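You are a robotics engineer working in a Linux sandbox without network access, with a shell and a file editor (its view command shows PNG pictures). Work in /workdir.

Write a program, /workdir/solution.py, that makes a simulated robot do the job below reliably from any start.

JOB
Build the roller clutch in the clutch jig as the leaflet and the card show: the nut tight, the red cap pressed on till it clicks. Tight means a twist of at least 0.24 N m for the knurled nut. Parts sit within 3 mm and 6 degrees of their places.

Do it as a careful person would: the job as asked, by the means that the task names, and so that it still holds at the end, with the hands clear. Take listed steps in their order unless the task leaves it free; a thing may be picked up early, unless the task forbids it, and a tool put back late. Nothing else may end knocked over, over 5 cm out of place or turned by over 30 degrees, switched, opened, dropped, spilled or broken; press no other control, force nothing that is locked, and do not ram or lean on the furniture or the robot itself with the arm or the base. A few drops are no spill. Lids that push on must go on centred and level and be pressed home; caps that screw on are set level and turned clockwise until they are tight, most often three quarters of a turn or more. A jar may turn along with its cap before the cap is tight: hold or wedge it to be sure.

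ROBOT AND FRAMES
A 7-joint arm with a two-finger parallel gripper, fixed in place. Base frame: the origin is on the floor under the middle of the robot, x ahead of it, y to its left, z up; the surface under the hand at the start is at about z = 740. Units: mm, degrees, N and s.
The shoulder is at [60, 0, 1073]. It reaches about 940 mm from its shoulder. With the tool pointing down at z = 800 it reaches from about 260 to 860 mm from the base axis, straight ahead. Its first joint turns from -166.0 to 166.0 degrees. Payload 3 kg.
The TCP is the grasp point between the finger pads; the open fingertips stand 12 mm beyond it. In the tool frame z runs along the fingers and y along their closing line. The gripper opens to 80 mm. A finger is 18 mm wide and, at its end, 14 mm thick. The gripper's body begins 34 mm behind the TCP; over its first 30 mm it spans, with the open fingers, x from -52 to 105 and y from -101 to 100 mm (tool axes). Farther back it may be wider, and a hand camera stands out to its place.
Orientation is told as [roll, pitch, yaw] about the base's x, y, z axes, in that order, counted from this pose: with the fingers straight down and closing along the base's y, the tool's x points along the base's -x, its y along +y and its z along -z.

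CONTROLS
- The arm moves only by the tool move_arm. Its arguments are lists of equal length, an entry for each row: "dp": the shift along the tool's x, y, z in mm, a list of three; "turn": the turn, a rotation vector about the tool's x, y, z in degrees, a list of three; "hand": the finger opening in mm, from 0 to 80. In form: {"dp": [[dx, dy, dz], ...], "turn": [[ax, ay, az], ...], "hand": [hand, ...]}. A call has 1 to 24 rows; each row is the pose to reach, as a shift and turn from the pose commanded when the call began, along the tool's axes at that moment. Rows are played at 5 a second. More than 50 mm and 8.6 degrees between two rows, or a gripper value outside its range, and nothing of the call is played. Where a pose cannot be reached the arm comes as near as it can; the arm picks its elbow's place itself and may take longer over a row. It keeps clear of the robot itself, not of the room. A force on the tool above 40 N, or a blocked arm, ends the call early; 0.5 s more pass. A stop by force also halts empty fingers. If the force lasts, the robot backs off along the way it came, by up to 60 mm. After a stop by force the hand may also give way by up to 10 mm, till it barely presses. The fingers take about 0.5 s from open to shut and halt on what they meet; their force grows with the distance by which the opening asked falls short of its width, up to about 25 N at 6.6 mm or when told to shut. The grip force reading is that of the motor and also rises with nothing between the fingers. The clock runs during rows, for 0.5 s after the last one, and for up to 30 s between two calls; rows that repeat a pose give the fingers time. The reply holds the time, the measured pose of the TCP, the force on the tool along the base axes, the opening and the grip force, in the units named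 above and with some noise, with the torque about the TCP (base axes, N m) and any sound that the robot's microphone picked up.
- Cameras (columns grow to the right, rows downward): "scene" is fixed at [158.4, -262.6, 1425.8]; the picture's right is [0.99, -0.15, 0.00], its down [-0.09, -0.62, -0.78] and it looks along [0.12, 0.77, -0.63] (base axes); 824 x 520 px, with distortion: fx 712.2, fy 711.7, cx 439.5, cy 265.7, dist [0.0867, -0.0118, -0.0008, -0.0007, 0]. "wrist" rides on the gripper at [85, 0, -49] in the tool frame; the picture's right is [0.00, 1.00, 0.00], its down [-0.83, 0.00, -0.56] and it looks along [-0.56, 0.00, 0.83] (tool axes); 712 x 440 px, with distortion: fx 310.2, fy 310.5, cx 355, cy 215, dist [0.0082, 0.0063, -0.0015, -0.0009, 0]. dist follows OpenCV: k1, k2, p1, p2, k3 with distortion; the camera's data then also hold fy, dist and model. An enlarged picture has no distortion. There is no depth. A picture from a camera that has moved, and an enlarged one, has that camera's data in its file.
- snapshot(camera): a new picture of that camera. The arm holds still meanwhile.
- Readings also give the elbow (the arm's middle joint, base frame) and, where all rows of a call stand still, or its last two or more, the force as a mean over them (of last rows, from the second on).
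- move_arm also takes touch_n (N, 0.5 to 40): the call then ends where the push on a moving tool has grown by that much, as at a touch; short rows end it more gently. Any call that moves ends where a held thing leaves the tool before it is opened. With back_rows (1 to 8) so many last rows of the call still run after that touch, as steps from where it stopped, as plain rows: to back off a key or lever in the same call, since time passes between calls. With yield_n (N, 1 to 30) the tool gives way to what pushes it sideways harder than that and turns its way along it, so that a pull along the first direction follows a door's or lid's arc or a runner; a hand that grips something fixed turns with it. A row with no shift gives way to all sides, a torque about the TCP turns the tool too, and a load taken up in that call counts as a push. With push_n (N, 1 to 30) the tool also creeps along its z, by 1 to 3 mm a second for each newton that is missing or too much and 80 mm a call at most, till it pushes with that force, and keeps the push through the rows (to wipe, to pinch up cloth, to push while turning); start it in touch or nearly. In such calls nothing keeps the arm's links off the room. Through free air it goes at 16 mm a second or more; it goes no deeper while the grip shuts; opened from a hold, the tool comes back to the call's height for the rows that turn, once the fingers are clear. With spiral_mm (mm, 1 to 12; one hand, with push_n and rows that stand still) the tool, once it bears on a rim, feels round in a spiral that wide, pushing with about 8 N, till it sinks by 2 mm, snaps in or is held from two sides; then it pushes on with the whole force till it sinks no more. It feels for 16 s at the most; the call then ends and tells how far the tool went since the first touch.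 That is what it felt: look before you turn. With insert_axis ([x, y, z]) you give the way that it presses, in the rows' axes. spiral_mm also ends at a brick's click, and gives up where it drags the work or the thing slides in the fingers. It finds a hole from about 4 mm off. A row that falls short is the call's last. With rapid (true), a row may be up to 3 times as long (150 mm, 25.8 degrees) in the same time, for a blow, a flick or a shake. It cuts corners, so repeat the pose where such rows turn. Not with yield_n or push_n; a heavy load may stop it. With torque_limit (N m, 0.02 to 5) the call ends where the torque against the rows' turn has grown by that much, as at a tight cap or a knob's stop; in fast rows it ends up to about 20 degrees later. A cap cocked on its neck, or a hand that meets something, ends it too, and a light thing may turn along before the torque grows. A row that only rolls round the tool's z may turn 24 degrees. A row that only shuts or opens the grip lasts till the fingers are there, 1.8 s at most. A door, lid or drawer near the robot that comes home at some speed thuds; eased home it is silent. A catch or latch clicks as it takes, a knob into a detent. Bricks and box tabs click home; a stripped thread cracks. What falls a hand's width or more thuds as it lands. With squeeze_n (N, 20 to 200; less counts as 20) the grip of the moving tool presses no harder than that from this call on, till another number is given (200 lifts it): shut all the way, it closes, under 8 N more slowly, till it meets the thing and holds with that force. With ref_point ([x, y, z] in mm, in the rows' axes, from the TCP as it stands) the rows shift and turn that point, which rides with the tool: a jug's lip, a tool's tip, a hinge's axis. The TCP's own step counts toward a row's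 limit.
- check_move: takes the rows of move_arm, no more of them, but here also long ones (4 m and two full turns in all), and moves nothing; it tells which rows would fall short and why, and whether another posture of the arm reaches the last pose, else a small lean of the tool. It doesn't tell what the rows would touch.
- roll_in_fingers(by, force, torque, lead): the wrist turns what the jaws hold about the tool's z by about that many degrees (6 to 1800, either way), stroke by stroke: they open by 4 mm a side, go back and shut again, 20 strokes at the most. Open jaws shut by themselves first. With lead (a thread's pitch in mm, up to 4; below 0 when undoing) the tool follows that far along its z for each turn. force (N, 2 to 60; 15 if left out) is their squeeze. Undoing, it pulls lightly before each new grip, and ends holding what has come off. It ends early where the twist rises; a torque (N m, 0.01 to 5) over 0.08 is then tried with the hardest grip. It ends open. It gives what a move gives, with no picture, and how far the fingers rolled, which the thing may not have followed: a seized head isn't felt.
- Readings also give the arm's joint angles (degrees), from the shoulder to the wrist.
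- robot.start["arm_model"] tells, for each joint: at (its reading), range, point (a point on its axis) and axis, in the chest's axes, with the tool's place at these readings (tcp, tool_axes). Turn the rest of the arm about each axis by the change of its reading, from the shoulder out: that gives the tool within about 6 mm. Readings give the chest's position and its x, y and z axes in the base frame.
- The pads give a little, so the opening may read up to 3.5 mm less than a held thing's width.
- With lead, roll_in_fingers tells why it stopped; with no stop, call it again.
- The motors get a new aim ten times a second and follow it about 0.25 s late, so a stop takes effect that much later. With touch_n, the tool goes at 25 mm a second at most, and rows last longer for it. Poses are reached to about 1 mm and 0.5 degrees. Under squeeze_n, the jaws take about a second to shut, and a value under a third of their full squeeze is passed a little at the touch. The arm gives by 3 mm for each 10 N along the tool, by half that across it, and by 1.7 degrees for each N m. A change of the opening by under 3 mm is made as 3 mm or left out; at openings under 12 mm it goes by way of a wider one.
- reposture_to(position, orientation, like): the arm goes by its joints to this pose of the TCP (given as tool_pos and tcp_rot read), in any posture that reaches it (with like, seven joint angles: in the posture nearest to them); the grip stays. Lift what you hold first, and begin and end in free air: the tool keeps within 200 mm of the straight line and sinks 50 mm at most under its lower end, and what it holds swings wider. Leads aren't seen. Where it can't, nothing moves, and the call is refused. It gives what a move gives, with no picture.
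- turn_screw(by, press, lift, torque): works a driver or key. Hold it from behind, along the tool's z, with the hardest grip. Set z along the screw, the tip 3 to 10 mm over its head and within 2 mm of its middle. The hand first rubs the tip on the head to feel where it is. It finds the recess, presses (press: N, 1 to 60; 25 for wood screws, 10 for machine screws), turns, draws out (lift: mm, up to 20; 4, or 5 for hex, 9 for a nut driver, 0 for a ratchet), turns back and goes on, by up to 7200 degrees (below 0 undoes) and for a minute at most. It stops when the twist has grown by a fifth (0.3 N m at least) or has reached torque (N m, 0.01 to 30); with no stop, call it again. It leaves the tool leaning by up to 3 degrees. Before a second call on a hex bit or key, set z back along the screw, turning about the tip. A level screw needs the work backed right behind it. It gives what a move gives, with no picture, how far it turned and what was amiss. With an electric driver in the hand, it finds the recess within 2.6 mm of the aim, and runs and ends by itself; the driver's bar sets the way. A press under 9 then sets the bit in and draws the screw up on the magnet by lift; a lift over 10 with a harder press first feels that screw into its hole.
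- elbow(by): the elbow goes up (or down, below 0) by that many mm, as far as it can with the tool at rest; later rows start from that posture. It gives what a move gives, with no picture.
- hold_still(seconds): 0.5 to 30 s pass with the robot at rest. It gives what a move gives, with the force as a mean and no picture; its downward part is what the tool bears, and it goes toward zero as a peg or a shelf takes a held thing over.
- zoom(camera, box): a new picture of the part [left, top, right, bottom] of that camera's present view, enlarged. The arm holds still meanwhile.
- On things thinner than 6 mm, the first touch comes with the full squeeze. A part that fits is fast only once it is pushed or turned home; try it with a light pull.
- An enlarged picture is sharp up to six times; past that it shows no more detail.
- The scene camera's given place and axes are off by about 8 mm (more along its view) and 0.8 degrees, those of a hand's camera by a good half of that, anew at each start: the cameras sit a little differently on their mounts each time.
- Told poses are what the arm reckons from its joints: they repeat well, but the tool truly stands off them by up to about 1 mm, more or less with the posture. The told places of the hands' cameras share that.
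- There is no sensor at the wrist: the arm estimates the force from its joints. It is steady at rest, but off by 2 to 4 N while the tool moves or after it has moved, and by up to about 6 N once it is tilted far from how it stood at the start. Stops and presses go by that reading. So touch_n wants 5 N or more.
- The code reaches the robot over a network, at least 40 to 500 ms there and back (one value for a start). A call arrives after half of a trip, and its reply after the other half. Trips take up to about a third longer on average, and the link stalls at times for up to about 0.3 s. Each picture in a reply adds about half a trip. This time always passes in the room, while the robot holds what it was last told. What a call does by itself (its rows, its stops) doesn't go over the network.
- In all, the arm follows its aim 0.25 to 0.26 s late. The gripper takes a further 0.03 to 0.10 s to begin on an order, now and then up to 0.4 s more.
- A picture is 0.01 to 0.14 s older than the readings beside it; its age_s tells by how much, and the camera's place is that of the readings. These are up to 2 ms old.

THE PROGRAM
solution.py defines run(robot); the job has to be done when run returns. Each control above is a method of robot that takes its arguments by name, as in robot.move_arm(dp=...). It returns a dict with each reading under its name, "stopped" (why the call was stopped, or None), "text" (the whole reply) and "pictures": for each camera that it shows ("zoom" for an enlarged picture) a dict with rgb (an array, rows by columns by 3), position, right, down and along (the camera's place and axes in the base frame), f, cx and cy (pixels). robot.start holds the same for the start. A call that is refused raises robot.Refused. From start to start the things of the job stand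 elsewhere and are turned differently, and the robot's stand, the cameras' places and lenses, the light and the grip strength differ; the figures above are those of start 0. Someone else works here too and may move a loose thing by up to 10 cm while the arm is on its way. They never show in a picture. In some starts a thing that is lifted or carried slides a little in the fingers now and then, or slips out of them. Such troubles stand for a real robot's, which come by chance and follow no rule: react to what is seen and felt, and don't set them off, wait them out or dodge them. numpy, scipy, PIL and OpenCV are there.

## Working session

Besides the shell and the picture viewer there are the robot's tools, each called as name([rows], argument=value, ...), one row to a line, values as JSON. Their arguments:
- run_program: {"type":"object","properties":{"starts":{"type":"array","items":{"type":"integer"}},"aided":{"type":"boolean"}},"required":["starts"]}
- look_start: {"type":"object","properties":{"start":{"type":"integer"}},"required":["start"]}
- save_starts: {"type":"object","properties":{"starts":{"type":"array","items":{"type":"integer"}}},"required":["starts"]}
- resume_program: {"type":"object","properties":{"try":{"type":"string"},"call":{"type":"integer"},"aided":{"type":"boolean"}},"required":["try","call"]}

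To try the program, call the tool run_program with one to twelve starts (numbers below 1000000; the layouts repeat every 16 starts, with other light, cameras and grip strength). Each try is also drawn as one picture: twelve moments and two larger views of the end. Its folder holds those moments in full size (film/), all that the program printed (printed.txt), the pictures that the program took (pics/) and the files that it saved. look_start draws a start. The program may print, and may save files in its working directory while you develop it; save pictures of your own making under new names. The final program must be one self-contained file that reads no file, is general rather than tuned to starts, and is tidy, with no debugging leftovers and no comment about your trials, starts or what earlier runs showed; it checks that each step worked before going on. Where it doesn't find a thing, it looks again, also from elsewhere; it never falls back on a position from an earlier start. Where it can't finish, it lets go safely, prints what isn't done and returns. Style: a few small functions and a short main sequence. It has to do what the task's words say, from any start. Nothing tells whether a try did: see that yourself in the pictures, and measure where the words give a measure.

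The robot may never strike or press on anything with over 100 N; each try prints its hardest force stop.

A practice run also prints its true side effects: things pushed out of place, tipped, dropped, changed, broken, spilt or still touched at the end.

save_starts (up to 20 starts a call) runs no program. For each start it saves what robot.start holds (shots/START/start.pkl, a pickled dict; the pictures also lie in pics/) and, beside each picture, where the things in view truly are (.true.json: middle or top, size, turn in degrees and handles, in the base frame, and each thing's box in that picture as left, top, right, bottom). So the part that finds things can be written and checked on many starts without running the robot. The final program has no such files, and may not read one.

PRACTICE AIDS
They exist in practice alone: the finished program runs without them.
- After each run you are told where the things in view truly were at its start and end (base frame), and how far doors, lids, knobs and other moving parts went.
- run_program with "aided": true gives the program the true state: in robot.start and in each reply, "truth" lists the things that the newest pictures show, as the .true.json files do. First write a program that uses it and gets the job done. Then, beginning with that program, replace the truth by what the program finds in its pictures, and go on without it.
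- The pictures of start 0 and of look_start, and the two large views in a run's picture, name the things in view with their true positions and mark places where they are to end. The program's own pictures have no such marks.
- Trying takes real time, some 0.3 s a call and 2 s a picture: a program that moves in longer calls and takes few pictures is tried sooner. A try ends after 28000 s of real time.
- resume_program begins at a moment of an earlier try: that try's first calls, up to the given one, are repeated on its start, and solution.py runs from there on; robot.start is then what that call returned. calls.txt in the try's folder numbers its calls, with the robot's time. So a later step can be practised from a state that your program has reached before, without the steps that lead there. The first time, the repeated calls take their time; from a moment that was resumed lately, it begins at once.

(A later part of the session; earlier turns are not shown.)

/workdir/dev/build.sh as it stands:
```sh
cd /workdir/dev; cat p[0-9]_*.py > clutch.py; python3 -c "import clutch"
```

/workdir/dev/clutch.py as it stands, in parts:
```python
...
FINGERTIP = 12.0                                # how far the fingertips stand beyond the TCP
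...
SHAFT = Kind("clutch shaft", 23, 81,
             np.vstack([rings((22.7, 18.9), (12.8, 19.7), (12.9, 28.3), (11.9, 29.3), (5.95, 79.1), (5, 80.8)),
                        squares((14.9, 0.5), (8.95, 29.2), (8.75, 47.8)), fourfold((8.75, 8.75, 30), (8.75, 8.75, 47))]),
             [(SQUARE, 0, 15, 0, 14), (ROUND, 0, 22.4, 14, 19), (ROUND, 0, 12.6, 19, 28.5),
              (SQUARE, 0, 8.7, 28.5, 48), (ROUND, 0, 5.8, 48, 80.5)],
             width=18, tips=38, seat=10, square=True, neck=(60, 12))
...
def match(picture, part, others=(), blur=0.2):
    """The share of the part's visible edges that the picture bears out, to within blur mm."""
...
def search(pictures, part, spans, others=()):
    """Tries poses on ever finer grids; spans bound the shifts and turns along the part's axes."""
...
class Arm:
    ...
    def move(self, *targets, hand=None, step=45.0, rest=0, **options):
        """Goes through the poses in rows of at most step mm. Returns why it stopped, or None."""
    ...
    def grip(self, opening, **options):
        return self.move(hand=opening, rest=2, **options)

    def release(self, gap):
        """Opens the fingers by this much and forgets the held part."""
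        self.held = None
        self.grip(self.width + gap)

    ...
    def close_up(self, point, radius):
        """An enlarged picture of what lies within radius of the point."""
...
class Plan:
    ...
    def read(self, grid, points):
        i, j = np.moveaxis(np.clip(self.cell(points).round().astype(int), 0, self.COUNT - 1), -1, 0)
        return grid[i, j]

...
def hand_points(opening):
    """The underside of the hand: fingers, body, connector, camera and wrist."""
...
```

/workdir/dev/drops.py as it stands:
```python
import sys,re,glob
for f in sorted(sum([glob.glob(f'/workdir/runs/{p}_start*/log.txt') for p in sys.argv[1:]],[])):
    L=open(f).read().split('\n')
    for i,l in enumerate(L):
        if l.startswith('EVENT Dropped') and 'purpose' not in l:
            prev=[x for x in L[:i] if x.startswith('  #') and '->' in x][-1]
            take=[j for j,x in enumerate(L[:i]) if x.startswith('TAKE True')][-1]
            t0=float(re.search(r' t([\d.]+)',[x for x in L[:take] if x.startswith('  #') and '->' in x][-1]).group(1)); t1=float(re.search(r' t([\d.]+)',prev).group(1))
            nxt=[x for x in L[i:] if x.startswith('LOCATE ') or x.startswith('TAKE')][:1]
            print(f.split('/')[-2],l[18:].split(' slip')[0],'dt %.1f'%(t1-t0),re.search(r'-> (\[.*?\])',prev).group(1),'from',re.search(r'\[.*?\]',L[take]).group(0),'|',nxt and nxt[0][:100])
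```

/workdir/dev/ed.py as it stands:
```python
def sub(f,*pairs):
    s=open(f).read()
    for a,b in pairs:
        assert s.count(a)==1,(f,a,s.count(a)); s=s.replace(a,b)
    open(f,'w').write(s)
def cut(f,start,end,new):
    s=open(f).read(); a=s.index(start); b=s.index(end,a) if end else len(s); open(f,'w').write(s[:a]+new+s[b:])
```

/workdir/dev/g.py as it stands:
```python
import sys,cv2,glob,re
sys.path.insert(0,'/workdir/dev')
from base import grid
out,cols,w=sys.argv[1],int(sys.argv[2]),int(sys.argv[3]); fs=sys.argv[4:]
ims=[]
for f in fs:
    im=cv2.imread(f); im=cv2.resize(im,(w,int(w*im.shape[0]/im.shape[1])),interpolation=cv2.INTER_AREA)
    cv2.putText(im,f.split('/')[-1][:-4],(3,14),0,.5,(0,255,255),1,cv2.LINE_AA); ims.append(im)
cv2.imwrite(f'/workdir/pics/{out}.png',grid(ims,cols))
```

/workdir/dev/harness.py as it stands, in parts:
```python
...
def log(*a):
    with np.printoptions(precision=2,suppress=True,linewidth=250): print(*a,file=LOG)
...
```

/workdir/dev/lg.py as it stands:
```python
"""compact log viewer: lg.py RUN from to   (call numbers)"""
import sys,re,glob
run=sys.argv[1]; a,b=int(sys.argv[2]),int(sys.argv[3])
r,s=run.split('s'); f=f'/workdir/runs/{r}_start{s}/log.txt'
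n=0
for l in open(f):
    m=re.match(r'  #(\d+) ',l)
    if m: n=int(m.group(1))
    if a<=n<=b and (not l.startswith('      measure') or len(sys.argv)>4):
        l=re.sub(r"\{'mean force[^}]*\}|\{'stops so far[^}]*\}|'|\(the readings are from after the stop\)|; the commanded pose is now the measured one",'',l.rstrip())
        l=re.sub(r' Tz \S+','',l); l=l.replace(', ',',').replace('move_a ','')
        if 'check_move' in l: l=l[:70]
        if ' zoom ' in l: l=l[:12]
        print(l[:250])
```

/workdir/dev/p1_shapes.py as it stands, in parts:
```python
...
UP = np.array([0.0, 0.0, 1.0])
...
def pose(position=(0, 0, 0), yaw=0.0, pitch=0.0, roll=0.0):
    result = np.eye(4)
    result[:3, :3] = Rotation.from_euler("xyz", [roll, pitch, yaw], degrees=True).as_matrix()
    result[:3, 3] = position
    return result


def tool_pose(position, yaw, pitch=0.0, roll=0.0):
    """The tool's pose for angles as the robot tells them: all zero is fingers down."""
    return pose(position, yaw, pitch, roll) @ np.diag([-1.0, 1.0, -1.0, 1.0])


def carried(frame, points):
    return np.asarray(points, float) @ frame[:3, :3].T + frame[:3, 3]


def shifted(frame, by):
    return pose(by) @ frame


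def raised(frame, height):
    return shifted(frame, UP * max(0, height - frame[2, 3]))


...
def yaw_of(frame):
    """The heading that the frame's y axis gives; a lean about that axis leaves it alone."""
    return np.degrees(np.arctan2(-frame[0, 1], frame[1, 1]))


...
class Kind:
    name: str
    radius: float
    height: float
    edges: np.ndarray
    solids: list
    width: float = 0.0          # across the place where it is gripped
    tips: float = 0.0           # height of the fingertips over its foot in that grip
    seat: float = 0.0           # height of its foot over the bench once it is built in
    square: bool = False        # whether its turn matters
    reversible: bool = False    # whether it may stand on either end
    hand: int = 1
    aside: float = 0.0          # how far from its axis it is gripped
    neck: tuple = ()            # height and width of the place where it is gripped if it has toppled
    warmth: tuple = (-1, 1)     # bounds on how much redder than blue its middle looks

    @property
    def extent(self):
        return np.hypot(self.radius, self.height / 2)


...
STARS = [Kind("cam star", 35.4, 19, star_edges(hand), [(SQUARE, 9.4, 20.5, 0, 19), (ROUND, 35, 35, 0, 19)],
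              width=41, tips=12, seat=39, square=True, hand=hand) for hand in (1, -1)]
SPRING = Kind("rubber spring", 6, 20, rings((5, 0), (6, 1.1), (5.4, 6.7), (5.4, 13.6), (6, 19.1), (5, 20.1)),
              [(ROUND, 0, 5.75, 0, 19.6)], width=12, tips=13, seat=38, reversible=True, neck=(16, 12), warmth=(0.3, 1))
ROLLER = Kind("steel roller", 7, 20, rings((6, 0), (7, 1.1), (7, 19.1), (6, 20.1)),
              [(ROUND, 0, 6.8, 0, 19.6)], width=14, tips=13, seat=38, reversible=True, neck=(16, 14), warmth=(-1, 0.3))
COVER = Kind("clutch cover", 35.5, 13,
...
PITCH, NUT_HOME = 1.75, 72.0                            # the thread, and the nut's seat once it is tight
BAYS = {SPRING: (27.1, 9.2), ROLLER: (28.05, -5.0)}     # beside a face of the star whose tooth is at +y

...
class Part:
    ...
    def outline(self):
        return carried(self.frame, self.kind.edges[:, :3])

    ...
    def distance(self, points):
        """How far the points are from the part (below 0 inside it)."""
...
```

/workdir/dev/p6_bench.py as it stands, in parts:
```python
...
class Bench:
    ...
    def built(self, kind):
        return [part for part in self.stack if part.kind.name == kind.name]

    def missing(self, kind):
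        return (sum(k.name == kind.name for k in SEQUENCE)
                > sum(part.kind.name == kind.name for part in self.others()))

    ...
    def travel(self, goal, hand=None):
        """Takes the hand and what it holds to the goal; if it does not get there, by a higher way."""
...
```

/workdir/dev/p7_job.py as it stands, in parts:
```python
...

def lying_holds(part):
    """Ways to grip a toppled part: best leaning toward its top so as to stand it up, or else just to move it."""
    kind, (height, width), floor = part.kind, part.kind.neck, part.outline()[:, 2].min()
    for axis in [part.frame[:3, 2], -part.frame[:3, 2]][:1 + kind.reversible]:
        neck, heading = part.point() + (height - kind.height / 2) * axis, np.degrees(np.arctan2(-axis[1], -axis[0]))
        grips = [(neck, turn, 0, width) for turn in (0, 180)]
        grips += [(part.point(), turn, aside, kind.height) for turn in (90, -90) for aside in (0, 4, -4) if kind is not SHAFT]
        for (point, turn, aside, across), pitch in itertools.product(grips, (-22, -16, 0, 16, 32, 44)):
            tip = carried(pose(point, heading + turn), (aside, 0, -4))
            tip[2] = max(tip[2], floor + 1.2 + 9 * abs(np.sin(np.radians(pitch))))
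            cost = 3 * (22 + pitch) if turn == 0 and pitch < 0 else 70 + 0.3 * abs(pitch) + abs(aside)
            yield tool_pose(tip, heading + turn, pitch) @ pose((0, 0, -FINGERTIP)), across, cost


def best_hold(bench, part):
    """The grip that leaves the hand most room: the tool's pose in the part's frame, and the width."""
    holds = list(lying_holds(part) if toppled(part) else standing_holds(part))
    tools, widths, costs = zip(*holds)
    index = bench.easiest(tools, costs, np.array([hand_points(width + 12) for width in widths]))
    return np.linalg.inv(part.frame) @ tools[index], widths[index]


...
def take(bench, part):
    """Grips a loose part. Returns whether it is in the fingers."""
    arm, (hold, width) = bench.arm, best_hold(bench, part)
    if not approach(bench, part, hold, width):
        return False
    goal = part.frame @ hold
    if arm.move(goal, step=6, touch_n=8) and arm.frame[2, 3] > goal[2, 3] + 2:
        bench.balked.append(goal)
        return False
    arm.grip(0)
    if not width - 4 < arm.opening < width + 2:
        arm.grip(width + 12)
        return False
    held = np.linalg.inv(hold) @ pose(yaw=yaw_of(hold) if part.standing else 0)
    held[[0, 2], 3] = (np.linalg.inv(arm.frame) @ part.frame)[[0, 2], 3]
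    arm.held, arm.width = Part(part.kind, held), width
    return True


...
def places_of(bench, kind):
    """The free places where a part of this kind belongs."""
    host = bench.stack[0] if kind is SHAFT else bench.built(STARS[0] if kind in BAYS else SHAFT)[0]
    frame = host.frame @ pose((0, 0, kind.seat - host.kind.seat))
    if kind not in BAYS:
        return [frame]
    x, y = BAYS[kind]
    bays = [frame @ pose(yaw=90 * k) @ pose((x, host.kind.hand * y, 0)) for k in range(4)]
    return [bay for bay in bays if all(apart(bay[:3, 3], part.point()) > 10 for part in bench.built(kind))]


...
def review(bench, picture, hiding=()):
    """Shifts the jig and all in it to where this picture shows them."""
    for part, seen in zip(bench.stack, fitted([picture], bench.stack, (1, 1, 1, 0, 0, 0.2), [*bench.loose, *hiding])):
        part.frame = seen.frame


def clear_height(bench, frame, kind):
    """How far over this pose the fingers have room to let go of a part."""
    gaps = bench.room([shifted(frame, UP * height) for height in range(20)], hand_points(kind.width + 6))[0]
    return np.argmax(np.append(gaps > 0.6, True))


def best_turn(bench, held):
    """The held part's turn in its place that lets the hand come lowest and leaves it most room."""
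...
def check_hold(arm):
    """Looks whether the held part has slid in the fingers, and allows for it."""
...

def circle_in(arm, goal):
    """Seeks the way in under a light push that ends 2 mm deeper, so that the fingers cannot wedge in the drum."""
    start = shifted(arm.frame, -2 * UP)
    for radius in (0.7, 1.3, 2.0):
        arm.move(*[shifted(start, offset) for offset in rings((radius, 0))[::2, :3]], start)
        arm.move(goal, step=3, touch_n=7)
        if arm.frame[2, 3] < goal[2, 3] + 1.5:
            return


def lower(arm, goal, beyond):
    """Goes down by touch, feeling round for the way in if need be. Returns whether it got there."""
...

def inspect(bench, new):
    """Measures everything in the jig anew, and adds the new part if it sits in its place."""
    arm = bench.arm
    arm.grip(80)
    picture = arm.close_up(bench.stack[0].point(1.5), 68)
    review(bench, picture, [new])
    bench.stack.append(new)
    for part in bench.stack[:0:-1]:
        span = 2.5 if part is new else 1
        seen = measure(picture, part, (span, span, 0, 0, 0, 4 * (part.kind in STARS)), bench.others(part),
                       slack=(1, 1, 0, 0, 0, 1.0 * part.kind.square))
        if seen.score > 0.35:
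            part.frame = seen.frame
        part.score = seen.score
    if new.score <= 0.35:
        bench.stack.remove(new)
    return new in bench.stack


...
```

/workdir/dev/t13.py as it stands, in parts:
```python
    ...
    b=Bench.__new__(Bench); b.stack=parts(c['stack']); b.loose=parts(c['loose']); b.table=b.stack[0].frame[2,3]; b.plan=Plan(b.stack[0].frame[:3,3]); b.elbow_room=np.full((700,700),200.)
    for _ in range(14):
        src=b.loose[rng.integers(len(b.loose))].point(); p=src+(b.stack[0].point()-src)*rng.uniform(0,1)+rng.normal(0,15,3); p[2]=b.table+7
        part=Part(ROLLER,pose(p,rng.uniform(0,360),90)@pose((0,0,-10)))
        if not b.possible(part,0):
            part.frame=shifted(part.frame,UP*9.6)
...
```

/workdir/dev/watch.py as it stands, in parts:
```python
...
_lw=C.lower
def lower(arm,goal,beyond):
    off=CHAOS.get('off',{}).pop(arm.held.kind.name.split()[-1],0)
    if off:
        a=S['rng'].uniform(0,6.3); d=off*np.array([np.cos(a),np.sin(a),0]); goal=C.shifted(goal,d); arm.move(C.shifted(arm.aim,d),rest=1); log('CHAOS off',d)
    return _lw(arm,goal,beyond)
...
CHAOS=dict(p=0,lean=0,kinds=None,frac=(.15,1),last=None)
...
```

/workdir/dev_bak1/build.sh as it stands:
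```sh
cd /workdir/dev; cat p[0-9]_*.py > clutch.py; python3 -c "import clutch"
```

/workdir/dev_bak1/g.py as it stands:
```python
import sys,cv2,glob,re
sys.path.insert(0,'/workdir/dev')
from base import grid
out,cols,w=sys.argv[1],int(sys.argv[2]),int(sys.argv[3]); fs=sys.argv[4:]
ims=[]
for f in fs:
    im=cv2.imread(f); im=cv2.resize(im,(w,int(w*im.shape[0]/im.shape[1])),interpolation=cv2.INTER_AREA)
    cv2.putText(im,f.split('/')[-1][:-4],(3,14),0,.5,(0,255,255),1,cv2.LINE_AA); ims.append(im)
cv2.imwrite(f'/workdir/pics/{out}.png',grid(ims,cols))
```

```bash
cd /workdir/dev; sed -i 's/possible(part,0)/possible(part,0.2)/g; s/range(14)/range(30)/' t13.py; time python3 t13.py
```

```text
231 plate 54 bad 21 [(42, 17), (43, 17), (44, 17), (45, 17), (49, 17), (49, 17), (66, 7), (72, 7), (72, 7), (73, 7), (77, 7), (79, 7), (79, 7), (79, 7), (89, 7), (90, 7), (105, 7), (105, 7), (120, 7), (127, 7), (158, 7)]
real	0m40.358s
user	0m40.253s
sys	0m0.268s
```

```bash
cd /workdir/dev; cat > /tmp/e.py <<'EOF'
import sys; sys.path.insert(0,'/workdir/dev')
from ed import *
cut('p7_job.py','def lying_holds(part):','def best_hold(','''def lying_holds(part):
    """Ways to grip a toppled part: best leaning toward its top so as to stand it up, or else just to move it."""
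    kind, (height, width), floor = part.kind, part.kind.neck, part.outline()[:, 2].min()
    for axis in [part.frame[:3, 2], -part.frame[:3, 2]][:1 + kind.reversible]:
        neck, heading = part.point() + (height - kind.height / 2) * axis, np.degrees(np.arctan2(-axis[1], -axis[0]))
        grips = [(neck, turn, 0, width) for turn in (0, 180, 25, -25, 155, -155)]
        if kind is not SHAFT:
            grips += [(part.point(), turn, aside, kind.height) for turn in (90, -90) for aside in (0, 6, -6)]
        for (point, turn, aside, across), pitch in itertools.product(grips, (-22, -16, -8, 0, 8, 16, 32, 44)):
            tip = carried(pose(point, heading + turn), (aside, 0, -4))
            tip[2] = max(tip[2], floor + 1.2 + 9 * abs(np.sin(np.radians(pitch))))
            tool = tool_pose(tip, heading + turn, pitch) @ pose((0, 0, -FINGERTIP))
            cost = 3 * (22 + pitch) if turn == 0 and pitch < -8 else 70 + 0.3 * abs(pitch) + abs(aside) + 20 * bool(turn % 90)
            if part.distance(carried(tool, hand_points(across + 12))).min() > 0.5:
                yield tool, across, cost


''')
EOF
python3 /tmp/e.py && sh build.sh; time python3 t13.py
```

```text
231 plate 54 bad 7 [(43, 17), (45, 17), (49, 17), (72, 7), (77, 7), (79, 7), (105, 7)]
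real	1m27.791s
user	1m27.708s
sys	0m0.245s
```

```bash
cd /workdir; cat > solution.py <<'EOF'
import sys; sys.path.insert(0,'/workdir/dev')
from watch import run, CHAOS
EOF
```

```text
(no output)
```

run_program(starts=[32,37,27,28,29,26,39,25], aided=true)

```text
start 32: the program ran to its end; ended at 370 s after 206 calls; force stops 0; side effects: none; picture: runs/027_start32/film.png
truly, at the start (base frame, mm): clutch shaft middle [298.0, 643.0, 780.0], turned -70.0 degrees; bronze bush middle [333.0, 444.0, 744.0], turned -131.0 degrees; clutch drum middle [83.0, 576.0, 755.0], turned 132.0 degrees; cam star middle [72.0, 732.0, 750.0], turned 7.0 degrees; rubber spring middle [373.0, 621.0, 750.0], turned 81.0 degrees; steel roller middle [360.0, 397.0, 750.0], turned -53.0 degrees; rubber spring middle [51.0, 445.0, 750.0], turned -104.0 degrees; steel roller middle [412.0, 373.0, 750.0], turned -90.0 degrees; rubber spring middle [336.0, 261.0, 750.0], turned -22.0 degrees; steel roller middle [397.0, 195.0, 750.0], turned -89.0 degrees; rubber spring middle [397.0, 243.0, 750.0], turned -163.0 degrees; steel roller middle [212.0, 370.0, 750.0], turned 84.0 degrees; clutch cover middle [474.0, 435.0, 746.0], turned 82.0 degrees; knurled nut middle [219.0, 427.0, 745.0], turned 121.0 degrees; thread cap middle [391.0, 539.0, 747.0], turned -135.0 degrees
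truly, at the end (base frame, mm): clutch shaft middle [267.0, 515.0, 790.0], turned -45.0 degrees; clutch drum middle [267.0, 514.0, 788.0], turned 115.0 degrees; cam star middle [266.0, 515.0, 789.0], turned 45.0 degrees; rubber spring middle [289.0, 494.0, 788.0], turned 68.0 degrees; steel roller middle [360.0, 397.0, 750.0], turned -53.0 degrees; rubber spring middle [252.0, 489.0, 788.0], turned -122.0 degrees; steel roller middle [412.0, 373.0, 750.0], turned -90.0 degrees; rubber spring middle [241.0, 528.0, 788.0], turned 51.0 degrees; steel roller middle [397.0, 195.0, 750.0], turned -89.0 degrees; rubber spring middle [281.0, 540.0, 788.0], turned -122.0 degrees; steel roller middle [212.0, 370.0, 750.0], turned 84.0 degrees; clutch cover middle [474.0, 435.0, 746.0], turned 82.0 degrees; knurled nut middle [219.0, 427.0, 745.0], turned 121.0 degrees; thread cap middle [391.0, 539.0, 747.0], turned -135.0 degrees; clutch leaflet middle [507.0, 720.0, 873.0], turned -49.0 degrees; clutch card middle [176.0, 831.0, 829.0], turned -45.0 degrees
Not done: a place is out of reach. Not built in: rubber spring, steel roller, steel roller, steel roller, steel roller, clutch cover, knurled nut, thread cap.

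start 37: the program ran to its end; ended at 616 s after 345 calls; force stops 1, the hardest at 40 N; side effects: none; picture: runs/027_start37/film.png
truly, at the start (base frame, mm): clutch shaft middle [593.0, 390.0, 780.0], turned 99.0 degrees; bronze bush middle [654.0, 275.0, 744.0], turned 104.0 degrees; clutch drum middle [537.0, 488.0, 755.0], turned 75.0 degrees; cam star middle [384.0, 427.0, 750.0], turned -62.0 degrees; steel roller middle [535.0, 162.0, 750.0], turned 61.0 degrees; rubber spring middle [417.0, 132.0, 750.0], turned -144.0 degrees; steel roller middle [535.0, 65.0, 750.0], turned -32.0 degrees; steel roller middle [418.0, 16.0, 750.0], turned 117.0 degrees; rubber spring middle [363.0, 185.0, 750.0], turned -56.0 degrees; steel roller middle [505.0, 350.0, 750.0], turned -180.0 degrees; clutch cover middle [616.0, 11.0, 746.0], turned 135.0 degrees; knurled nut middle [479.0, 151.0, 745.0], turned 168.0 degrees; thread cap middle [576.0, 273.0, 747.0], turned 41.0 degrees
truly, at the end (base frame, mm): clutch drum middle [502.0, 226.0, 788.0], turned 44.0 degrees; steel roller middle [498.0, 198.0, 788.0], turned 31.0 degrees; rubber spring middle [475.0, 218.0, 788.0], turned -129.0 degrees; steel roller middle [475.0, 231.0, 788.0], turned 150.0 degrees; clutch cover middle [503.0, 225.0, 805.0], turned 164.0 degrees; knurled nut middle [502.0, 225.0, 817.0], turned 95.0 degrees; thread cap middle [502.0, 225.0, 832.0], turned 70.0 degrees; clutch leaflet middle [805.0, 209.0, 873.0], turned -92.0 degrees; clutch card middle [711.0, 552.0, 829.0], turned -127.0 degrees
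The clutch is built: the nut is tight and the cap has clicked.

start 27: the program ran to its end; ended at 755 s after 351 calls; force stops 0; side effects: none; picture: runs/027_start27/film.png
truly, at the start (base frame, mm): clutch shaft middle [328.0, 695.0, 780.0], turned 13.0 degrees; bronze bush middle [50.0, 710.0, 744.0], turned 72.0 degrees; clutch drum middle [169.0, 780.0, 755.0], turned 32.0 degrees; cam star middle [191.0, 378.0, 750.0], turned 133.0 degrees; rubber spring middle [95.0, 540.0, 750.0], turned -22.0 degrees; steel roller middle [395.0, 582.0, 750.0], turned -120.0 degrees; rubber spring middle [432.0, 445.0, 750.0], turned 38.0 degrees; steel roller middle [399.0, 509.0, 750.0], turned 133.0 degrees; rubber spring middle [311.0, 636.0, 750.0], turned -143.0 degrees; steel roller middle [381.0, 622.0, 750.0], turned 169.0 degrees; rubber spring middle [442.0, 331.0, 750.0], turned 120.0 degrees; steel roller middle [504.0, 508.0, 750.0], turned -134.0 degrees; clutch cover middle [183.0, 600.0, 746.0], turned -66.0 degrees; knurled nut middle [161.0, 467.0, 745.0], turned 134.0 degrees; thread cap middle [533.0, 406.0, 747.0], turned -135.0 degrees
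truly, at the end (base frame, mm): clutch drum middle [303.0, 549.0, 788.0], turned -28.0 degrees; cam star middle [302.0, 549.0, 789.0], turned 135.0 degrees; steel roller middle [320.0, 526.0, 788.0], turned -74.0 degrees; clutch cover middle [303.0, 549.0, 805.0], turned -111.0 degrees; knurled nut middle [302.0, 549.0, 817.0], turned 103.0 degrees; thread cap middle [302.0, 549.0, 831.0], turned -120.0 degrees; clutch leaflet middle [518.0, 768.0, 873.0], turned -44.0 degrees
The clutch is built: the nut is tight and the cap has clicked.

start 28: the program ran to its end; ended at 785 s after 343 calls; force stops 0; side effects: none; picture: runs/027_start28/film.png
truly, at the start (base frame, mm): clutch shaft middle [235.0, 407.0, 780.0], turned -110.0 degrees; bronze bush middle [56.0, 729.0, 744.0], turned 167.0 degrees; clutch drum middle [359.0, 725.0, 755.0], turned -129.0 degrees; cam star middle [140.0, 614.0, 750.0], turned -137.0 degrees; rubber spring middle [438.0, 601.0, 750.0], turned -101.0 degrees; steel roller middle [316.0, 484.0, 750.0], turned 26.0 degrees; rubber spring middle [387.0, 475.0, 750.0], turned 65.0 degrees; steel roller middle [403.0, 243.0, 750.0], turned 81.0 degrees; rubber spring middle [498.0, 467.0, 750.0], turned 67.0 degrees; steel roller middle [317.0, 659.0, 750.0], turned 27.0 degrees; rubber spring middle [384.0, 407.0, 750.0], turned 171.0 degrees; steel roller middle [449.0, 677.0, 750.0], turned -159.0 degrees; clutch cover middle [558.0, 525.0, 746.0], turned 20.0 degrees; knurled nut middle [361.0, 343.0, 745.0], turned -152.0 degrees; thread cap middle [256.0, 500.0, 747.0], turned -96.0 degrees
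truly, at the end (base frame, mm): clutch drum middle [373.0, 549.0, 788.0], turned -85.0 degrees; steel roller middle [389.0, 525.0, 788.0], turned 85.0 degrees; clutch cover middle [373.0, 549.0, 805.0], turned 33.0 degrees; knurled nut middle [373.0, 549.0, 817.0], turned -152.0 degrees; thread cap middle [373.0, 550.0, 832.0], turned -110.0 degrees; clutch leaflet middle [625.0, 732.0, 873.0], turned -50.0 degrees
The clutch is built: the nut is tight and the cap has clicked.

start 29: the program ran to its end; ended at 637 s after 351 calls; force stops 0; side effects: none; picture: runs/027_start29/film.png
truly, at the start (base frame, mm): clutch shaft middle [345.0, 543.0, 780.0], turned -56.0 degrees; bronze bush middle [6.0, 590.0, 744.0], turned 52.0 degrees; clutch drum middle [115.0, 688.0, 755.0], turned -91.0 degrees; cam star middle [225.0, 807.0, 750.0], turned -37.0 degrees; rubber spring middle [107.0, 485.0, 750.0], turned -123.0 degrees; steel roller middle [462.0, 591.0, 750.0], turned -96.0 degrees; rubber spring middle [86.0, 561.0, 750.0], turned -19.0 degrees; steel roller middle [143.0, 557.0, 750.0], turned -178.0 degrees; rubber spring middle [445.0, 538.0, 750.0], turned 60.0 degrees; steel roller middle [291.0, 651.0, 750.0], turned -72.0 degrees; rubber spring middle [498.0, 463.0, 750.0], turned 89.0 degrees; steel roller middle [244.0, 666.0, 750.0], turned 156.0 degrees; clutch cover middle [361.0, 332.0, 746.0], turned 12.0 degrees; knurled nut middle [533.0, 581.0, 745.0], turned 60.0 degrees; thread cap middle [189.0, 441.0, 747.0], turned 48.0 degrees
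truly, at the end (base frame, mm): clutch shaft middle [267.0, 585.0, 790.0], turned -45.0 degrees; clutch drum middle [267.0, 586.0, 788.0], turned -105.0 degrees; clutch cover middle [267.0, 585.0, 805.0], turned 41.0 degrees; knurled nut middle [267.0, 585.0, 817.0], turned 78.0 degrees; thread cap middle [267.0, 585.0, 832.0], turned 48.0 degrees; clutch leaflet middle [542.0, 770.0, 873.0], turned -43.0 degrees; clutch card middle [156.0, 978.0, 829.0], turned -48.0 degrees
The clutch is built: the nut is tight and the cap has clicked.

start 26: the program ran to its end; ended at 802 s after 385 calls; force stops 0; side effects: none; picture: runs/027_start26/film.png
truly, at the start (base frame, mm): clutch shaft middle [234.0, 563.0, 780.0], turned 50.0 degrees; bronze bush middle [87.0, 471.0, 744.0], turned -4.0 degrees; clutch drum middle [238.0, 768.0, 755.0], turned 31.0 degrees; cam star middle [97.0, 583.0, 750.0], turned -146.0 degrees; rubber spring middle [503.0, 567.0, 750.0], turned 156.0 degrees; steel roller middle [493.0, 402.0, 750.0], turned -93.0 degrees; rubber spring middle [452.0, 520.0, 750.0], turned -127.0 degrees; steel roller middle [403.0, 479.0, 750.0], turned -159.0 degrees; rubber spring middle [146.0, 526.0, 750.0], turned -15.0 degrees; steel roller middle [283.0, 371.0, 750.0], turned 45.0 degrees; rubber spring middle [531.0, 330.0, 750.0], turned 169.0 degrees; steel roller middle [429.0, 419.0, 750.0], turned 127.0 degrees; clutch cover middle [220.0, 414.0, 746.0], turned -93.0 degrees; knurled nut middle [450.0, 305.0, 745.0], turned -19.0 degrees; thread cap middle [570.0, 450.0, 747.0], turned -29.0 degrees; grey plug middle [-120.0, 712.0, 747.0], turned -45.0 degrees
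truly, at the end (base frame, mm): clutch drum middle [338.0, 514.0, 788.0], turned -51.0 degrees; steel roller middle [353.0, 490.0, 788.0], turned 171.0 degrees; clutch cover middle [337.0, 514.0, 805.0], turned -110.0 degrees; knurled nut middle [337.0, 514.0, 817.0], turned -20.0 degrees; thread cap middle [337.0, 514.0, 831.0], turned -17.0 degrees; clutch leaflet middle [549.0, 706.0, 873.0], turned -47.0 degrees
The clutch is built: the nut is tight and the cap has clicked.

start 39: the program ran to its end; ended at 661 s after 346 calls; force stops 0; side effects: none; picture: runs/027_start39/film.png
truly, at the start (base frame, mm): clutch shaft middle [389.0, 314.0, 780.0], turned -45.0 degrees; bronze bush middle [409.0, 153.0, 744.0], turned 8.0 degrees; clutch drum middle [640.0, 298.0, 755.0], turned -79.0 degrees; cam star middle [511.0, 392.0, 750.0], turned 0.0 degrees; rubber spring middle [604.0, -149.0, 750.0], turned -53.0 degrees; steel roller middle [545.0, -114.0, 750.0], turned 93.0 degrees; rubber spring middle [545.0, 293.0, 750.0], turned -148.0 degrees; steel roller middle [672.0, -161.0, 750.0], turned -38.0 degrees; rubber spring middle [671.0, 10.0, 750.0], turned -137.0 degrees; steel roller middle [473.0, 163.0, 750.0], turned -177.0 degrees; rubber spring middle [635.0, -83.0, 750.0], turned -153.0 degrees; steel roller middle [616.0, 32.0, 750.0], turned 93.0 degrees; clutch cover middle [467.0, -57.0, 746.0], turned 22.0 degrees; knurled nut middle [677.0, 121.0, 745.0], turned -176.0 degrees; thread cap middle [631.0, 119.0, 747.0], turned -1.0 degrees; grey plug middle [369.0, 588.0, 747.0], turned -90.0 degrees
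truly, at the end (base frame, mm): clutch shaft middle [552.0, 125.0, 790.0], turned -91.0 degrees; clutch drum middle [552.0, 125.0, 788.0], turned -94.0 degrees; clutch cover middle [552.0, 125.0, 805.0], turned 50.0 degrees; knurled nut middle [552.0, 125.0, 817.0], turned 154.0 degrees; thread cap middle [552.0, 125.0, 831.0], turned -165.0 degrees; clutch leaflet middle [852.0, 82.0, 873.0], turned -88.0 degrees
The clutch is built: the nut is tight and the cap has clicked.

start 25: the program ran to its end; ended at 782 s after 373 calls; force stops 0; side effects: none; picture: runs/027_start25/film.png
truly, at the start (base frame, mm): clutch shaft middle [29.0, 557.0, 780.0], turned 165.0 degrees; bronze bush middle [158.0, 496.0, 744.0], turned 58.0 degrees; clutch drum middle [94.0, 829.0, 755.0], turned 132.0 degrees; cam star middle [131.0, 711.0, 750.0], turned 46.0 degrees; rubber spring middle [424.0, 337.0, 750.0], turned 114.0 degrees; steel roller middle [157.0, 427.0, 750.0], turned -35.0 degrees; rubber spring middle [359.0, 615.0, 750.0], turned -130.0 degrees; steel roller middle [328.0, 484.0, 750.0], turned -46.0 degrees; rubber spring middle [433.0, 515.0, 750.0], turned -92.0 degrees; steel roller middle [290.0, 660.0, 750.0], turned 86.0 degrees; rubber spring middle [245.0, 514.0, 750.0], turned 180.0 degrees; steel roller middle [359.0, 546.0, 750.0], turned -22.0 degrees; clutch cover middle [232.0, 784.0, 746.0], turned -134.0 degrees; knurled nut middle [305.0, 397.0, 745.0], turned 109.0 degrees; thread cap middle [332.0, 578.0, 747.0], turned 158.0 degrees
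truly, at the end (base frame, mm): clutch drum middle [231.0, 621.0, 788.0], turned 86.0 degrees; clutch cover middle [231.0, 621.0, 805.0], turned -135.0 degrees; knurled nut middle [231.0, 620.0, 817.0], turned 109.0 degrees; thread cap middle [231.0, 620.0, 831.0], turned -140.0 degrees; clutch leaflet middle [464.0, 825.0, 873.0], turned -48.0 degrees; clutch card middle [154.0, 1010.0, 829.0], turned -65.0 degrees
event: the clutch shaft slipped out of the fingers
The clutch is built: the nut is tight and the cap has clicked.
```

```bash
cd /workdir; grep -n "LOCATE\|EVENT\|TAKE\|SETDOWN\|LOWER\|INSPECT\|INHAND\|FALLEN" runs/027_start32/log.txt | tail -14 | cut -c1-200; grep -n -B4 -A1 "passed its limit" runs/027_start37/log.txt | cut -c1-250; python3 dev/g.py a 3 520 $(ls runs/027_start32/o_*built.png | tail -3) $(ls runs/027_start32/o_*loc*.png | tail -3)
```

```text
352:INHAND None rubber spring [0. 0. 0.] ypr [0. 0. 0.] s0.00 | T [240.0, 528.0, 830.0] y53.0 t1 z[820.0, 840.0]
355:LOWER True off [-0.49  0.04 -0.05]
367:INSPECT True rubber spring [-28.67  -9.31  37.79] ypr [165.27   0.     0.  ] s0.85 | T [240.0, 528.0, 788.0] y53.0 t0 z[778.0, 798.0]
380:TAKE True rubber spring [ 51.42 445.53 740.95] ypr [ 0. -0.  0.] s0.76 held rubber spring [-0.47 -0.   25.25] ypr [-180.    0. -180.] s0.00
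390:INHAND None rubber spring [0. 0. 0.] ypr [0. 0. 0.] s0.00 | T [253.0, 489.0, 830.0] y-119.0 t1 z[820.0, 840.0]
393:LOWER True off [0.29 0.44 0.16]
406:INSPECT True rubber spring [  7.84 -27.46  38.08] ypr [120.19   0.     0.  ] s0.75 | T [253.0, 489.0, 788.0] y-119.0 t0 z[778.0, 798.0]
419:TAKE True rubber spring [374.25 621.8  741.3 ] ypr [-0. -0. -0.] s0.74 held rubber spring [-0.27 -0.   25.5 ] ypr [180.   0. 180.] s0.00
428:INHAND None rubber spring [0. 0. 0.] ypr [0. 0. 0.] s0.00 | T [291.0, 503.0, 830.0] y66.0 t0 z[820.0, 840.0]
433:LOWER True off [  0.87 -11.79  -3.43]
447:INSPECT False rubber spring [25.57  9.38 37.8 ] ypr [45.46  0.    0.  ] s0.22 | T [289.0, 494.0, 788.0] y68.0 t0 z[778.0, 798.0]
491:FALLEN rubber spring [292.1  502.59 789.72] 55 [-42. -14.  14.  42.] cpu 22 (np.float64(0.64), 2)
492:LOCATE [288.6 494.1 790. ] tilt 0 s0.64 | T [289.0, 494.0, 788.0] y68.0 t0 z[778.0, 798.0]
493:EVENT OutOfReach a place is out of reach
313-  #124 zoom {'camera': 'wrist', 'box': [286, 247, 413, 325]} 
314-      measure rubber spring [362.01 184.97 740.46] ypr [ 0. -0.  0.] s0.83
315-SIGHT True rubber spring [362.01 184.97 740.46] ypr [ 0. -0.  0.] s0.71 | T [363.0, 185.0, 750.0] y-56.0 t0 z[740.0, 760.0]
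316-  #125 t167.8 move_a {'n': 4, 'd': [-0.3, 0.3, 18.4], 'h': 24.0, 'touch_n': 8} -> [362.4, 185.6, 764.9] [0.0, 0.1, 29.9] F [-1.1, -1.3, -0.3] Tz 0.02 op 23.9 0.0 j3 -1.0  
317:  #126 t168.8 move_a {'n': 2, 'd': [0.0, 0.0, 0.0], 'h': 0.0} -> [361.9, 185.1, 766.9] [0.0, 0.1, 29.9] F [-2.8, -0.4, 5.1] Tz 0.11 op 10.3 35.4 j3 -1.1 stopped in row 2: the force on the tool passed its limit at 40 N (the readings are from after
318-TAKE True rubber spring [362.39 185.15 740.05] ypr [ 0. -0. -0.] s0.71 held rubber spring [-0.49 -0.   26.85] ypr [180.   0. 180.] s0.00
```

View /workdir/pics/a.png

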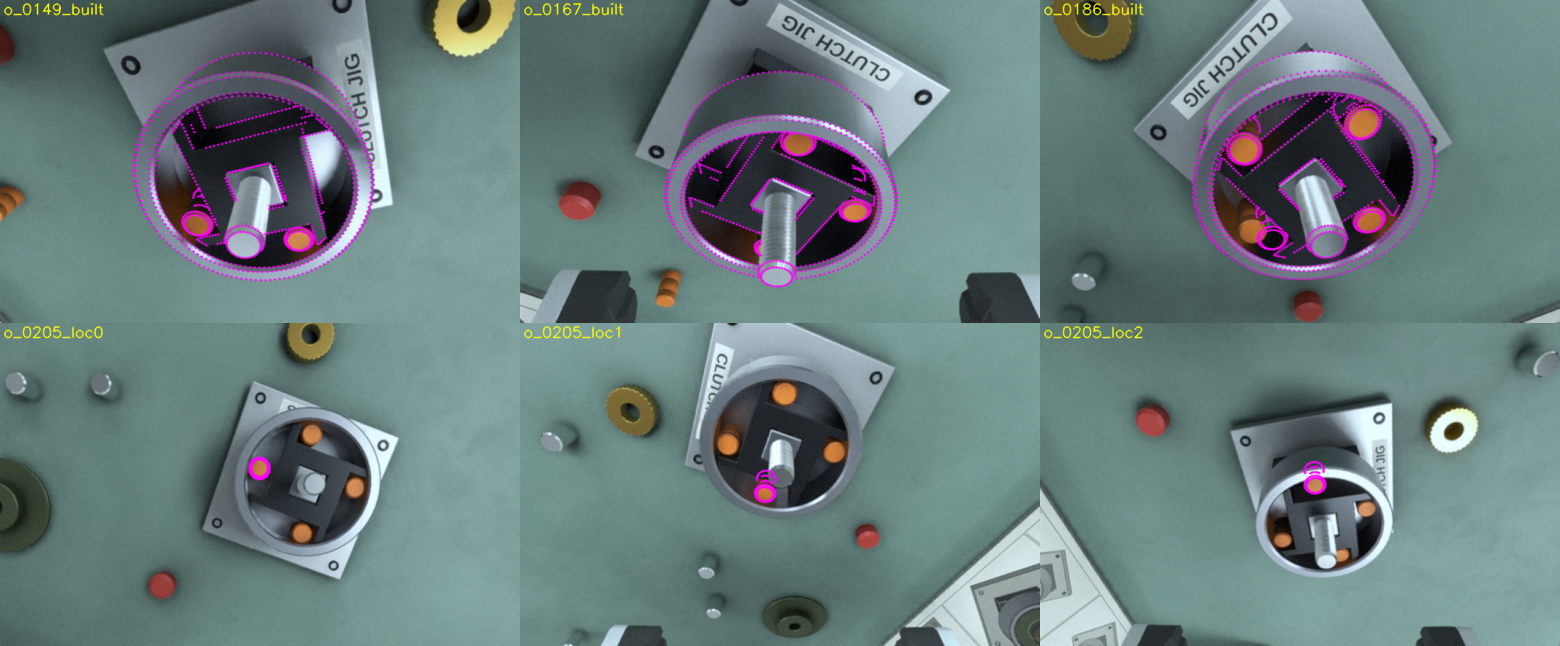

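```bash
cd /workdir; sed -n '419,434p' runs/027_start32/log.txt | cut -c1-520; grep "LOWER" runs/027_start*/log.txt | awk '{print $2}' | sort | uniq -c; grep -c spiral_mm runs/02[3-7]_start*/log.txt | grep -v ":0" | tr '\n' ' '
```

```text
TAKE True rubber spring [374.25 621.8  741.3 ] ypr [-0. -0. -0.] s0.74 held rubber spring [-0.27 -0.   25.5 ] ypr [180.   0. 180.] s0.00
  #175 check_move {'n': 9, 'd': [110.5, -93.9, -61.0], 'h': 0.0} every row is in reach
EASIEST [291.86 502.48 827.34] twist -65 lean 0 room [ 10.27 130.   177.85] strain 1.3 cost 60.0
RELEASE 45
  #176 t290.1 move_a {'n': 14, 'd': [110.5, -93.9, -80.1], 'h': 0.0} -> [292.2, 502.3, 846.9] [-0.3, 0.2, 0.3] F [0.1, -2.3, 0.3] Tz 0.0 op 9.7 38.9 j3 -2.7  
  #177 zoom {'camera': 'wrist', 'box': [94, 0, 670, 356]} 
REVIEW clutch jig [267.21 514.33 741.8 ] ypr [-45.03  -0.     0.  ] s0.00
  #178 zoom {'camera': 'wrist', 'box': [264, 273, 446, 386]} 
      measure rubber spring [292.36 502.29 821.36] ypr [ 0.3   0.22 -1.62] s0.42
INHAND None rubber spring [0. 0. 0.] ypr [0. 0. 0.] s0.00 | T [291.0, 503.0, 830.0] y66.0 t0 z[820.0, 840.0]
  #179 t292.9 move_a {'n': 2, 'd': [0.0, 0.1, 11.1], 'h': 0.0} -> [292.3, 502.3, 835.2] [0.1, 0.0, 0.4] F [1.3, -1.1, -0.2] Tz 0.05 op 9.7 39.4 j3 -4.5  
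  #180 t294.8 move_a {'n': 4, 'd': [0.0, 0.0, 18.1], 'h': 0.0, 'touch_n': 7} -> [292.9, 502.7, 823.2] [0.1, 0.0, 0.4] F [0.4, -1.8, -0.5] Tz -0.01 op 9.7 39.6 j3 -4.3 stopped in row 4: the force on the tool changed by as much as was asked; the commanded pose now lies on the row's line, as far along as the tool got {'stopped in row 4': "the force on the tool changed by as much as was asked; the commanded pose now lies on the row's line, as far along as the tool got"}
  #181 t307.5 move_a {'n': 3, 'd': [0.0, 0.0, 0.0], 'h': 0.0, 'push_n': 9, 'spiral_mm': 3, 'insert_axis': [-2.7800024632752996e-08, -4.62775946588887e-05, 0.9999999989291934]} -> [294.3, 492.6, 812.7] [0.2, -0.3, 2.2] F [0.8, 2.6, 6.1] Tz -0.06 op 9.6 39.0 j3 -3.7  {'mean force': [1.51, -1.81, 6.69], 'the tool went since the first touch': [1.7, -10.0, -3.1]}
  #182 t308.5 move_a {'n': 1, 'd': [-0.0, 0.0, -4.6], 'h': 0.0} -> [292.7, 490.8, 813.9] [0.1, -0.1, 2.2] F [-3.2, 2.5, 0.8] Tz -0.07 op 9.6 38.6 j3 -3.6  
LOWER True off [  0.87 -11.79  -3.43]
  #183 t309.9 move_a {'n': 2, 'd': [-0.0, 0.0, -0.0], 'h': 18.0} -> [293.3, 489.7, 814.0] [0.0, 0.0, 2.3] F [-2.4, -0.2, 2.0] Tz -0.05 op 17.6 0.1 j3 -3.6  {'mean force': [-2.48, 0.37, 1.79]}
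    113 True
runs/023_start5/log.txt:1 runs/023_start7/log.txt:2 runs/023_start8/log.txt:1 runs/024_start10/log.txt:1 runs/025_start11/log.txt:4 runs/025_start13/log.txt:1 runs/026_start13/log.txt:1 runs/026_start14/log.txt:1 runs/027_start25/log.txt:2 runs/027_start26/log.txt:3 runs/027_start27/log.txt:3 runs/027_start28/log.txt:1 runs/027_start32/log.txt:1 
```

```bash
cd /workdir; cat > dev/lowers.py <<'EOF'
import sys,re,glob,collections
tot=collections.Counter(); 
for f in sorted(sum([glob.glob(f'/workdir/runs/{p}_start*/log.txt') for p in sys.argv[1:]],[])):
    L=open(f).read().split('\n')
    for i,l in enumerate(L):
        if l.startswith('LOWER'):
            j=[k for k in range(i) if L[k].startswith('INHAND')][-1]; name=re.match(r'INHAND \S+ (\w+ \w+)',L[j]).group(1); tot[name]+=1
            calls=[x for x in L[j:i] if '->' in x]
            if len(calls)>2 and not any('CHAOS' in x for x in L[j:i]):
                ins=[x for x in L[i:] if x.startswith('INSPECT')][:1]
                c=calls[1]
                print(f.split('/')[-2],name,re.search(r'#\d+',c).group(0),'n',re.search(r"'n': (\d+)",c).group(1),re.search(r'row \d+',c) and re.search(r'row \d+',c).group(0),re.search(r'-> (\[.*?\])',c).group(1),re.search(r'F (\[.*?\])',c).group(1),'|',l[6:],'|',ins and ins[0][8:13])
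print(dict(tot))
EOF
python3 dev/lowers.py 023 024 025 026 027
```

```text
023_start5 clutch shaft #54 n 4 row 2 [502.2, 224.8, 815.9] [0.0, 0.0, -2.5] | False off [-0.19  0.17  2.91] | True 
023_start7 rubber spring #154 n 4 row 4 [524.7, 116.8, 823.0] [-0.2, 0.4, 0.3] | True off [-2.9   0.42 -2.01] | True 
023_start7 steel roller #190 n 4 row 4 [580.8, 120.2, 823.3] [-1.3, 0.5, 1.7] | True off [ 2.05 -0.01 -0.92] | True 
023_start8 clutch shaft #56 n 4 row 3 [501.9, 124.2, 814.3] [-1.1, 0.4, -3.8] | True off [-2.35 -0.23  0.83] | True 
024_start10 bronze bush #98 n 11 row 10 [337.5, 515.3, 813.1] [0.8, -0.4, -0.3] | True off [-1.86 -3.94 -0.32] | True 
025_start11 rubber spring #151 n 4 row 4 [281.1, 558.6, 823.6] [1.5, 0.2, 4.1] | True off [-1.58 -0.06  2.35] | False
025_start11 rubber spring #366 n 4 row 3 [277.6, 563.1, 833.3] [3.5, -1.9, 5.0] | False off [ 1.1  -0.21  5.83] | True 
025_start11 steel roller #608 n 4 row 4 [286.5, 568.6, 824.0] [1.5, -0.7, 2.5] | False off [ 2.4  -0.49  3.15] | True 
025_start11 steel roller #648 n 4 row 4 [319.3, 527.7, 822.3] [1.4, 0.2, 2.8] | True off [ 0.27 -2.71 -1.22] | True 
025_start13 cam star #139 n 9 row 9 [264.5, 587.1, 825.3] [-0.8, -0.4, -1.1] | True off [ 0.32 -0.72 -2.94] | False
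026_start13 clutch drum #126 n 13 row 13 [228.4, 595.4, 812.1] [0.6, -0.4, -1.7] | False off [-1.93  1.54  6.94] | True 
026_start14 clutch shaft #56 n 5 row 4 [300.5, 478.0, 812.6] [-0.5, -0.1, -3.8] | True off [ 0.54  0.2  -0.55] | True 
027_start25 cam star #134 n 9 row 9 [231.1, 621.3, 823.4] [-0.3, 0.4, -1.7] | True off [ 0.6   0.45 -0.28] | True 
027_start25 rubber spring #206 n 4 row 4 [256.2, 608.1, 824.0] [0.2, 1.5, 1.6] | True off [ 0.42 -0.8  -0.17] | True 
027_start25 steel roller #226 n 4 row 4 [253.1, 637.9, 821.8] [0.6, 0.2, 2.7] | True off [ 2.25  1.19 -2.2 ] | True 
027_start26 steel roller #221 n 4 row 4 [320.4, 536.9, 820.4] [2.0, -2.8, -0.8] | True off [-0.28  0.74 -2.27] | True 
027_start26 steel roller #240 n 4 row 4 [314.7, 497.0, 821.6] [2.0, -1.2, 1.1] | True off [-0.3  -2.18 -2.51] | True 
027_start26 steel roller #259 n 4 row 4 [354.8, 487.5, 823.7] [2.4, -2.8, -0.8] | True off [ 0.59 -0.18 -1.28] | True 
027_start27 rubber spring #184 n 4 row 4 [327.6, 538.9, 824.1] [-1.1, 1.5, -0.3] | True off [ 0.71  0.21 -0.32] | True 
027_start27 steel roller #237 n 4 row 4 [280.3, 531.7, 823.2] [-0.9, 2.4, -1.5] | True off [-2.71 -1.5  -1.74] | True 
027_start27 steel roller #256 n 4 row 4 [321.1, 526.3, 820.5] [-1.5, 1.0, 0.8] | True off [ 0.71  0.35 -1.04] | True 
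027_start28 bronze bush #74 n 11 row 10 [374.1, 549.2, 813.9] [2.5, 1.0, -2.1] | True off [-2.56 -3.08 -0.22] | True 
027_start32 rubber spring #180 n 4 row 4 [292.9, 502.7, 823.2] [0.4, -1.8, -0.5] | True off [  0.87 -11.79  -3.43] | False
{'clutch shaft': 28, 'bronze bush': 27, 'clutch drum': 27, 'cam star': 26, 'rubber spring': 97, 'steel roller': 74, 'clutch cover': 17, 'knurled nut': 17, 'thread cap': 15}
```

```bash
cd /workdir/dev; cat > /tmp/e.py <<'EOF'
import sys; sys.path.insert(0,'/workdir/dev')
from ed import *
cut('p7_job.py','def circle_in(arm, goal):','def inspect(','''def lower(arm, goal, heading):
    """Goes down by touch. From a rim it lifts and tries again a little aside, first toward this heading.
    Returns whether it got down."""
    arm.move(goal, step=5, touch_n=7)
    for radius, angle in [(r, a) for r in (1, 2) for a in sorted(range(-180, 180, 60 // r), key=abs)]:
        if arm.frame[2, 3] < goal[2, 3] + 3:
            return True
        aside, lifted = shifted(goal, carried(pose(yaw=heading + angle), (radius, 0, 0))), arm.frame[2, 3] + 2.5
        arm.move(raised(arm.aim, lifted), raised(aside, lifted), rest=1)
        arm.move(aside, step=2.5, touch_n=10)
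    return arm.frame[2, 3] < goal[2, 3] + 3


def set_in(bench):
    """Carries the held part to its place and lets go there. Returns it as it should then sit,
    or None, with the part still held, if it does not go in."""
    arm, held, kind = bench.arm, bench.arm.held, bench.arm.held.kind
    turn, place = best_turn(bench, held), places_of(bench, kind)[0]
    entry = max(part.point(1)[2] for part in bench.stack if kind not in BAYS or part.kind is not SHAFT) - place[2, 3]
    lead = place[:3, :3] @ (kind.lead[0], kind.lead[1] * bench.handedness(), 0)

    def tool_at(height):
        return shifted(places_of(bench, kind)[0] @ pose(UP * height, turn) @ np.linalg.inv(held.frame), lead)

    bench.travel(tool_at(entry + 16))
    review(bench, arm.close_up(bench.stack[0].point(1), 85), [Part(kind, arm.frame @ held.frame)])
    check_hold(arm)
    drop = clear_height(bench, tool_at(0), kind)
    arm.move(tool_at(entry + 5), rest=1)
    if lower(arm, tool_at(drop or -0.7), yaw_of(place)):
        if lead.any():
            arm.move(shifted(arm.aim, -lead), rest=1)
        arm.release(6)
    arm.move(raised(arm.aim, tool_at(entry + 35)[2, 3]), step=25)
    return None if arm.held else Part(kind, places_of(bench, kind)[0] @ pose(yaw=turn))


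''')
sub('p7_job.py',('''    arm.grip(0)
    if not width - 4''','''    arm.grip(0, squeeze_n=part.kind.squeeze)
    if not width - 4'''),
('pose((x, host.kind.hand * y, 0))','pose((x, y * bench.handedness(), 0))'))
sub('p6_bench.py',('''    def missing(self, kind):''','''    def handedness(self):
        return next((star.kind.hand for star in self.built(STARS[0])), 1)

    def missing(self, kind):'''))
sub('p1_shapes.py',('''    neck: tuple = () ''','''    squeeze: float = 200.0      # the most force that it is gripped with
    lead: tuple = (0, 0)        # how far beside its place it finds the widest way in
    neck: tuple = () '''),
('''neck=(16, 12), warmth=(0.3, 1))''','''neck=(16, 12), warmth=(0.3, 1),
              squeeze=25, lead=(0.8, -2.0))'''),
('''neck=(16, 14), warmth=(-1, 0.3))''','''neck=(16, 14), warmth=(-1, 0.3),
              lead=(0.6, -0.7))'''),
('{SPRING: (27.1, 9.2), ROLLER: (28.05, -5.0)}','{SPRING: (27.2, 9.3), ROLLER: (28.05, -4.6)}'))
sub('watch.py',("def lower(arm,goal,beyond):","def lower(arm,goal,beyond):\n    if arm.held.kind.name.split()[-1] in CHAOS.get('always',{}): CHAOS.setdefault('off',{})[arm.held.kind.name.split()[-1]]=CHAOS['always'][arm.held.kind.name.split()[-1]]"))
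EOF
python3 /tmp/e.py && sh build.sh; grep -m3 "op 1[78]\.[0-9] [1-9]" ../runs/019_start0/log.txt | cut -c1-200
python3 - <<'EOF'
import glob,re,numpy as np
S={'spring':[],'roller':[]}
for f in glob.glob('/workdir/runs/02[3-7]_start*/log.txt'):
    L=[l for l in open(f) if l.startswith('INSPECT True')]
    star=[l for l in L if 'cam star' in l]
    if not star: continue
    g=lambda l:(np.array(re.search(r'\[(.*?)\]',l).group(1).split(),float),float(re.search(r'ypr \[\s*(\S+)',l).group(1)))
    p0,y0=g(star[-1])
    for l in L:
        for k in S:
            if k in l:
                p=g(l)[0]-p0; c=complex(p[0],p[1])*np.exp(-1j*np.radians(y0)); c*=1j**(-round(np.angle(c)/(np.pi/2))); S[k].append((c.real,c.imag))
for k,v in S.items(): v=np.array(v); print(k,len(v),v.mean(0).round(2),v.std(0).round(2),v.min(0).round(1),v.max(0).round(1))
EOF
```

```text
  #48 t79.6 move_a {'n': 2, 'd': [0.0, 0.0, -0.0], 'h': 0.0} -> [299.1, 643.6, 789.5] [0.1, -0.1, 18.8] F [-0.5, 3.1, 0.0] Tz 0.06 op 17.7 25.0 j3 -3.9  {'mean force': [-0.63, 2.68, 0.05]}
  #51 t83.6 move_a {'n': 12, 'd': [72.6, -112.3, -37.6], 'h': 0.0} -> [267.1, 513.7, 827.4] [-0.2, 0.2, 45.0] F [0.6, 0.7, -1.9] Tz 0.0 op 17.7 25.1 j3 1.0  
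  #54 t85.8 move_a {'n': 2, 'd': [0.1, 0.3, 10.1], 'h': 0.0} -> [266.9, 514.2, 817.2] [0.1, 0.0, 45.0] F [1.2, 0.9, -2.5] Tz -0.02 op 17.7 24.6 j3 1.1  
spring 93 [27.07  9.14] [0.53 0.54] [26.1  7.9] [28.2 10.4]
roller 73 [28.   -4.86] [0.6  0.67] [26.4 -7.3] [29.4 -3.5]
```

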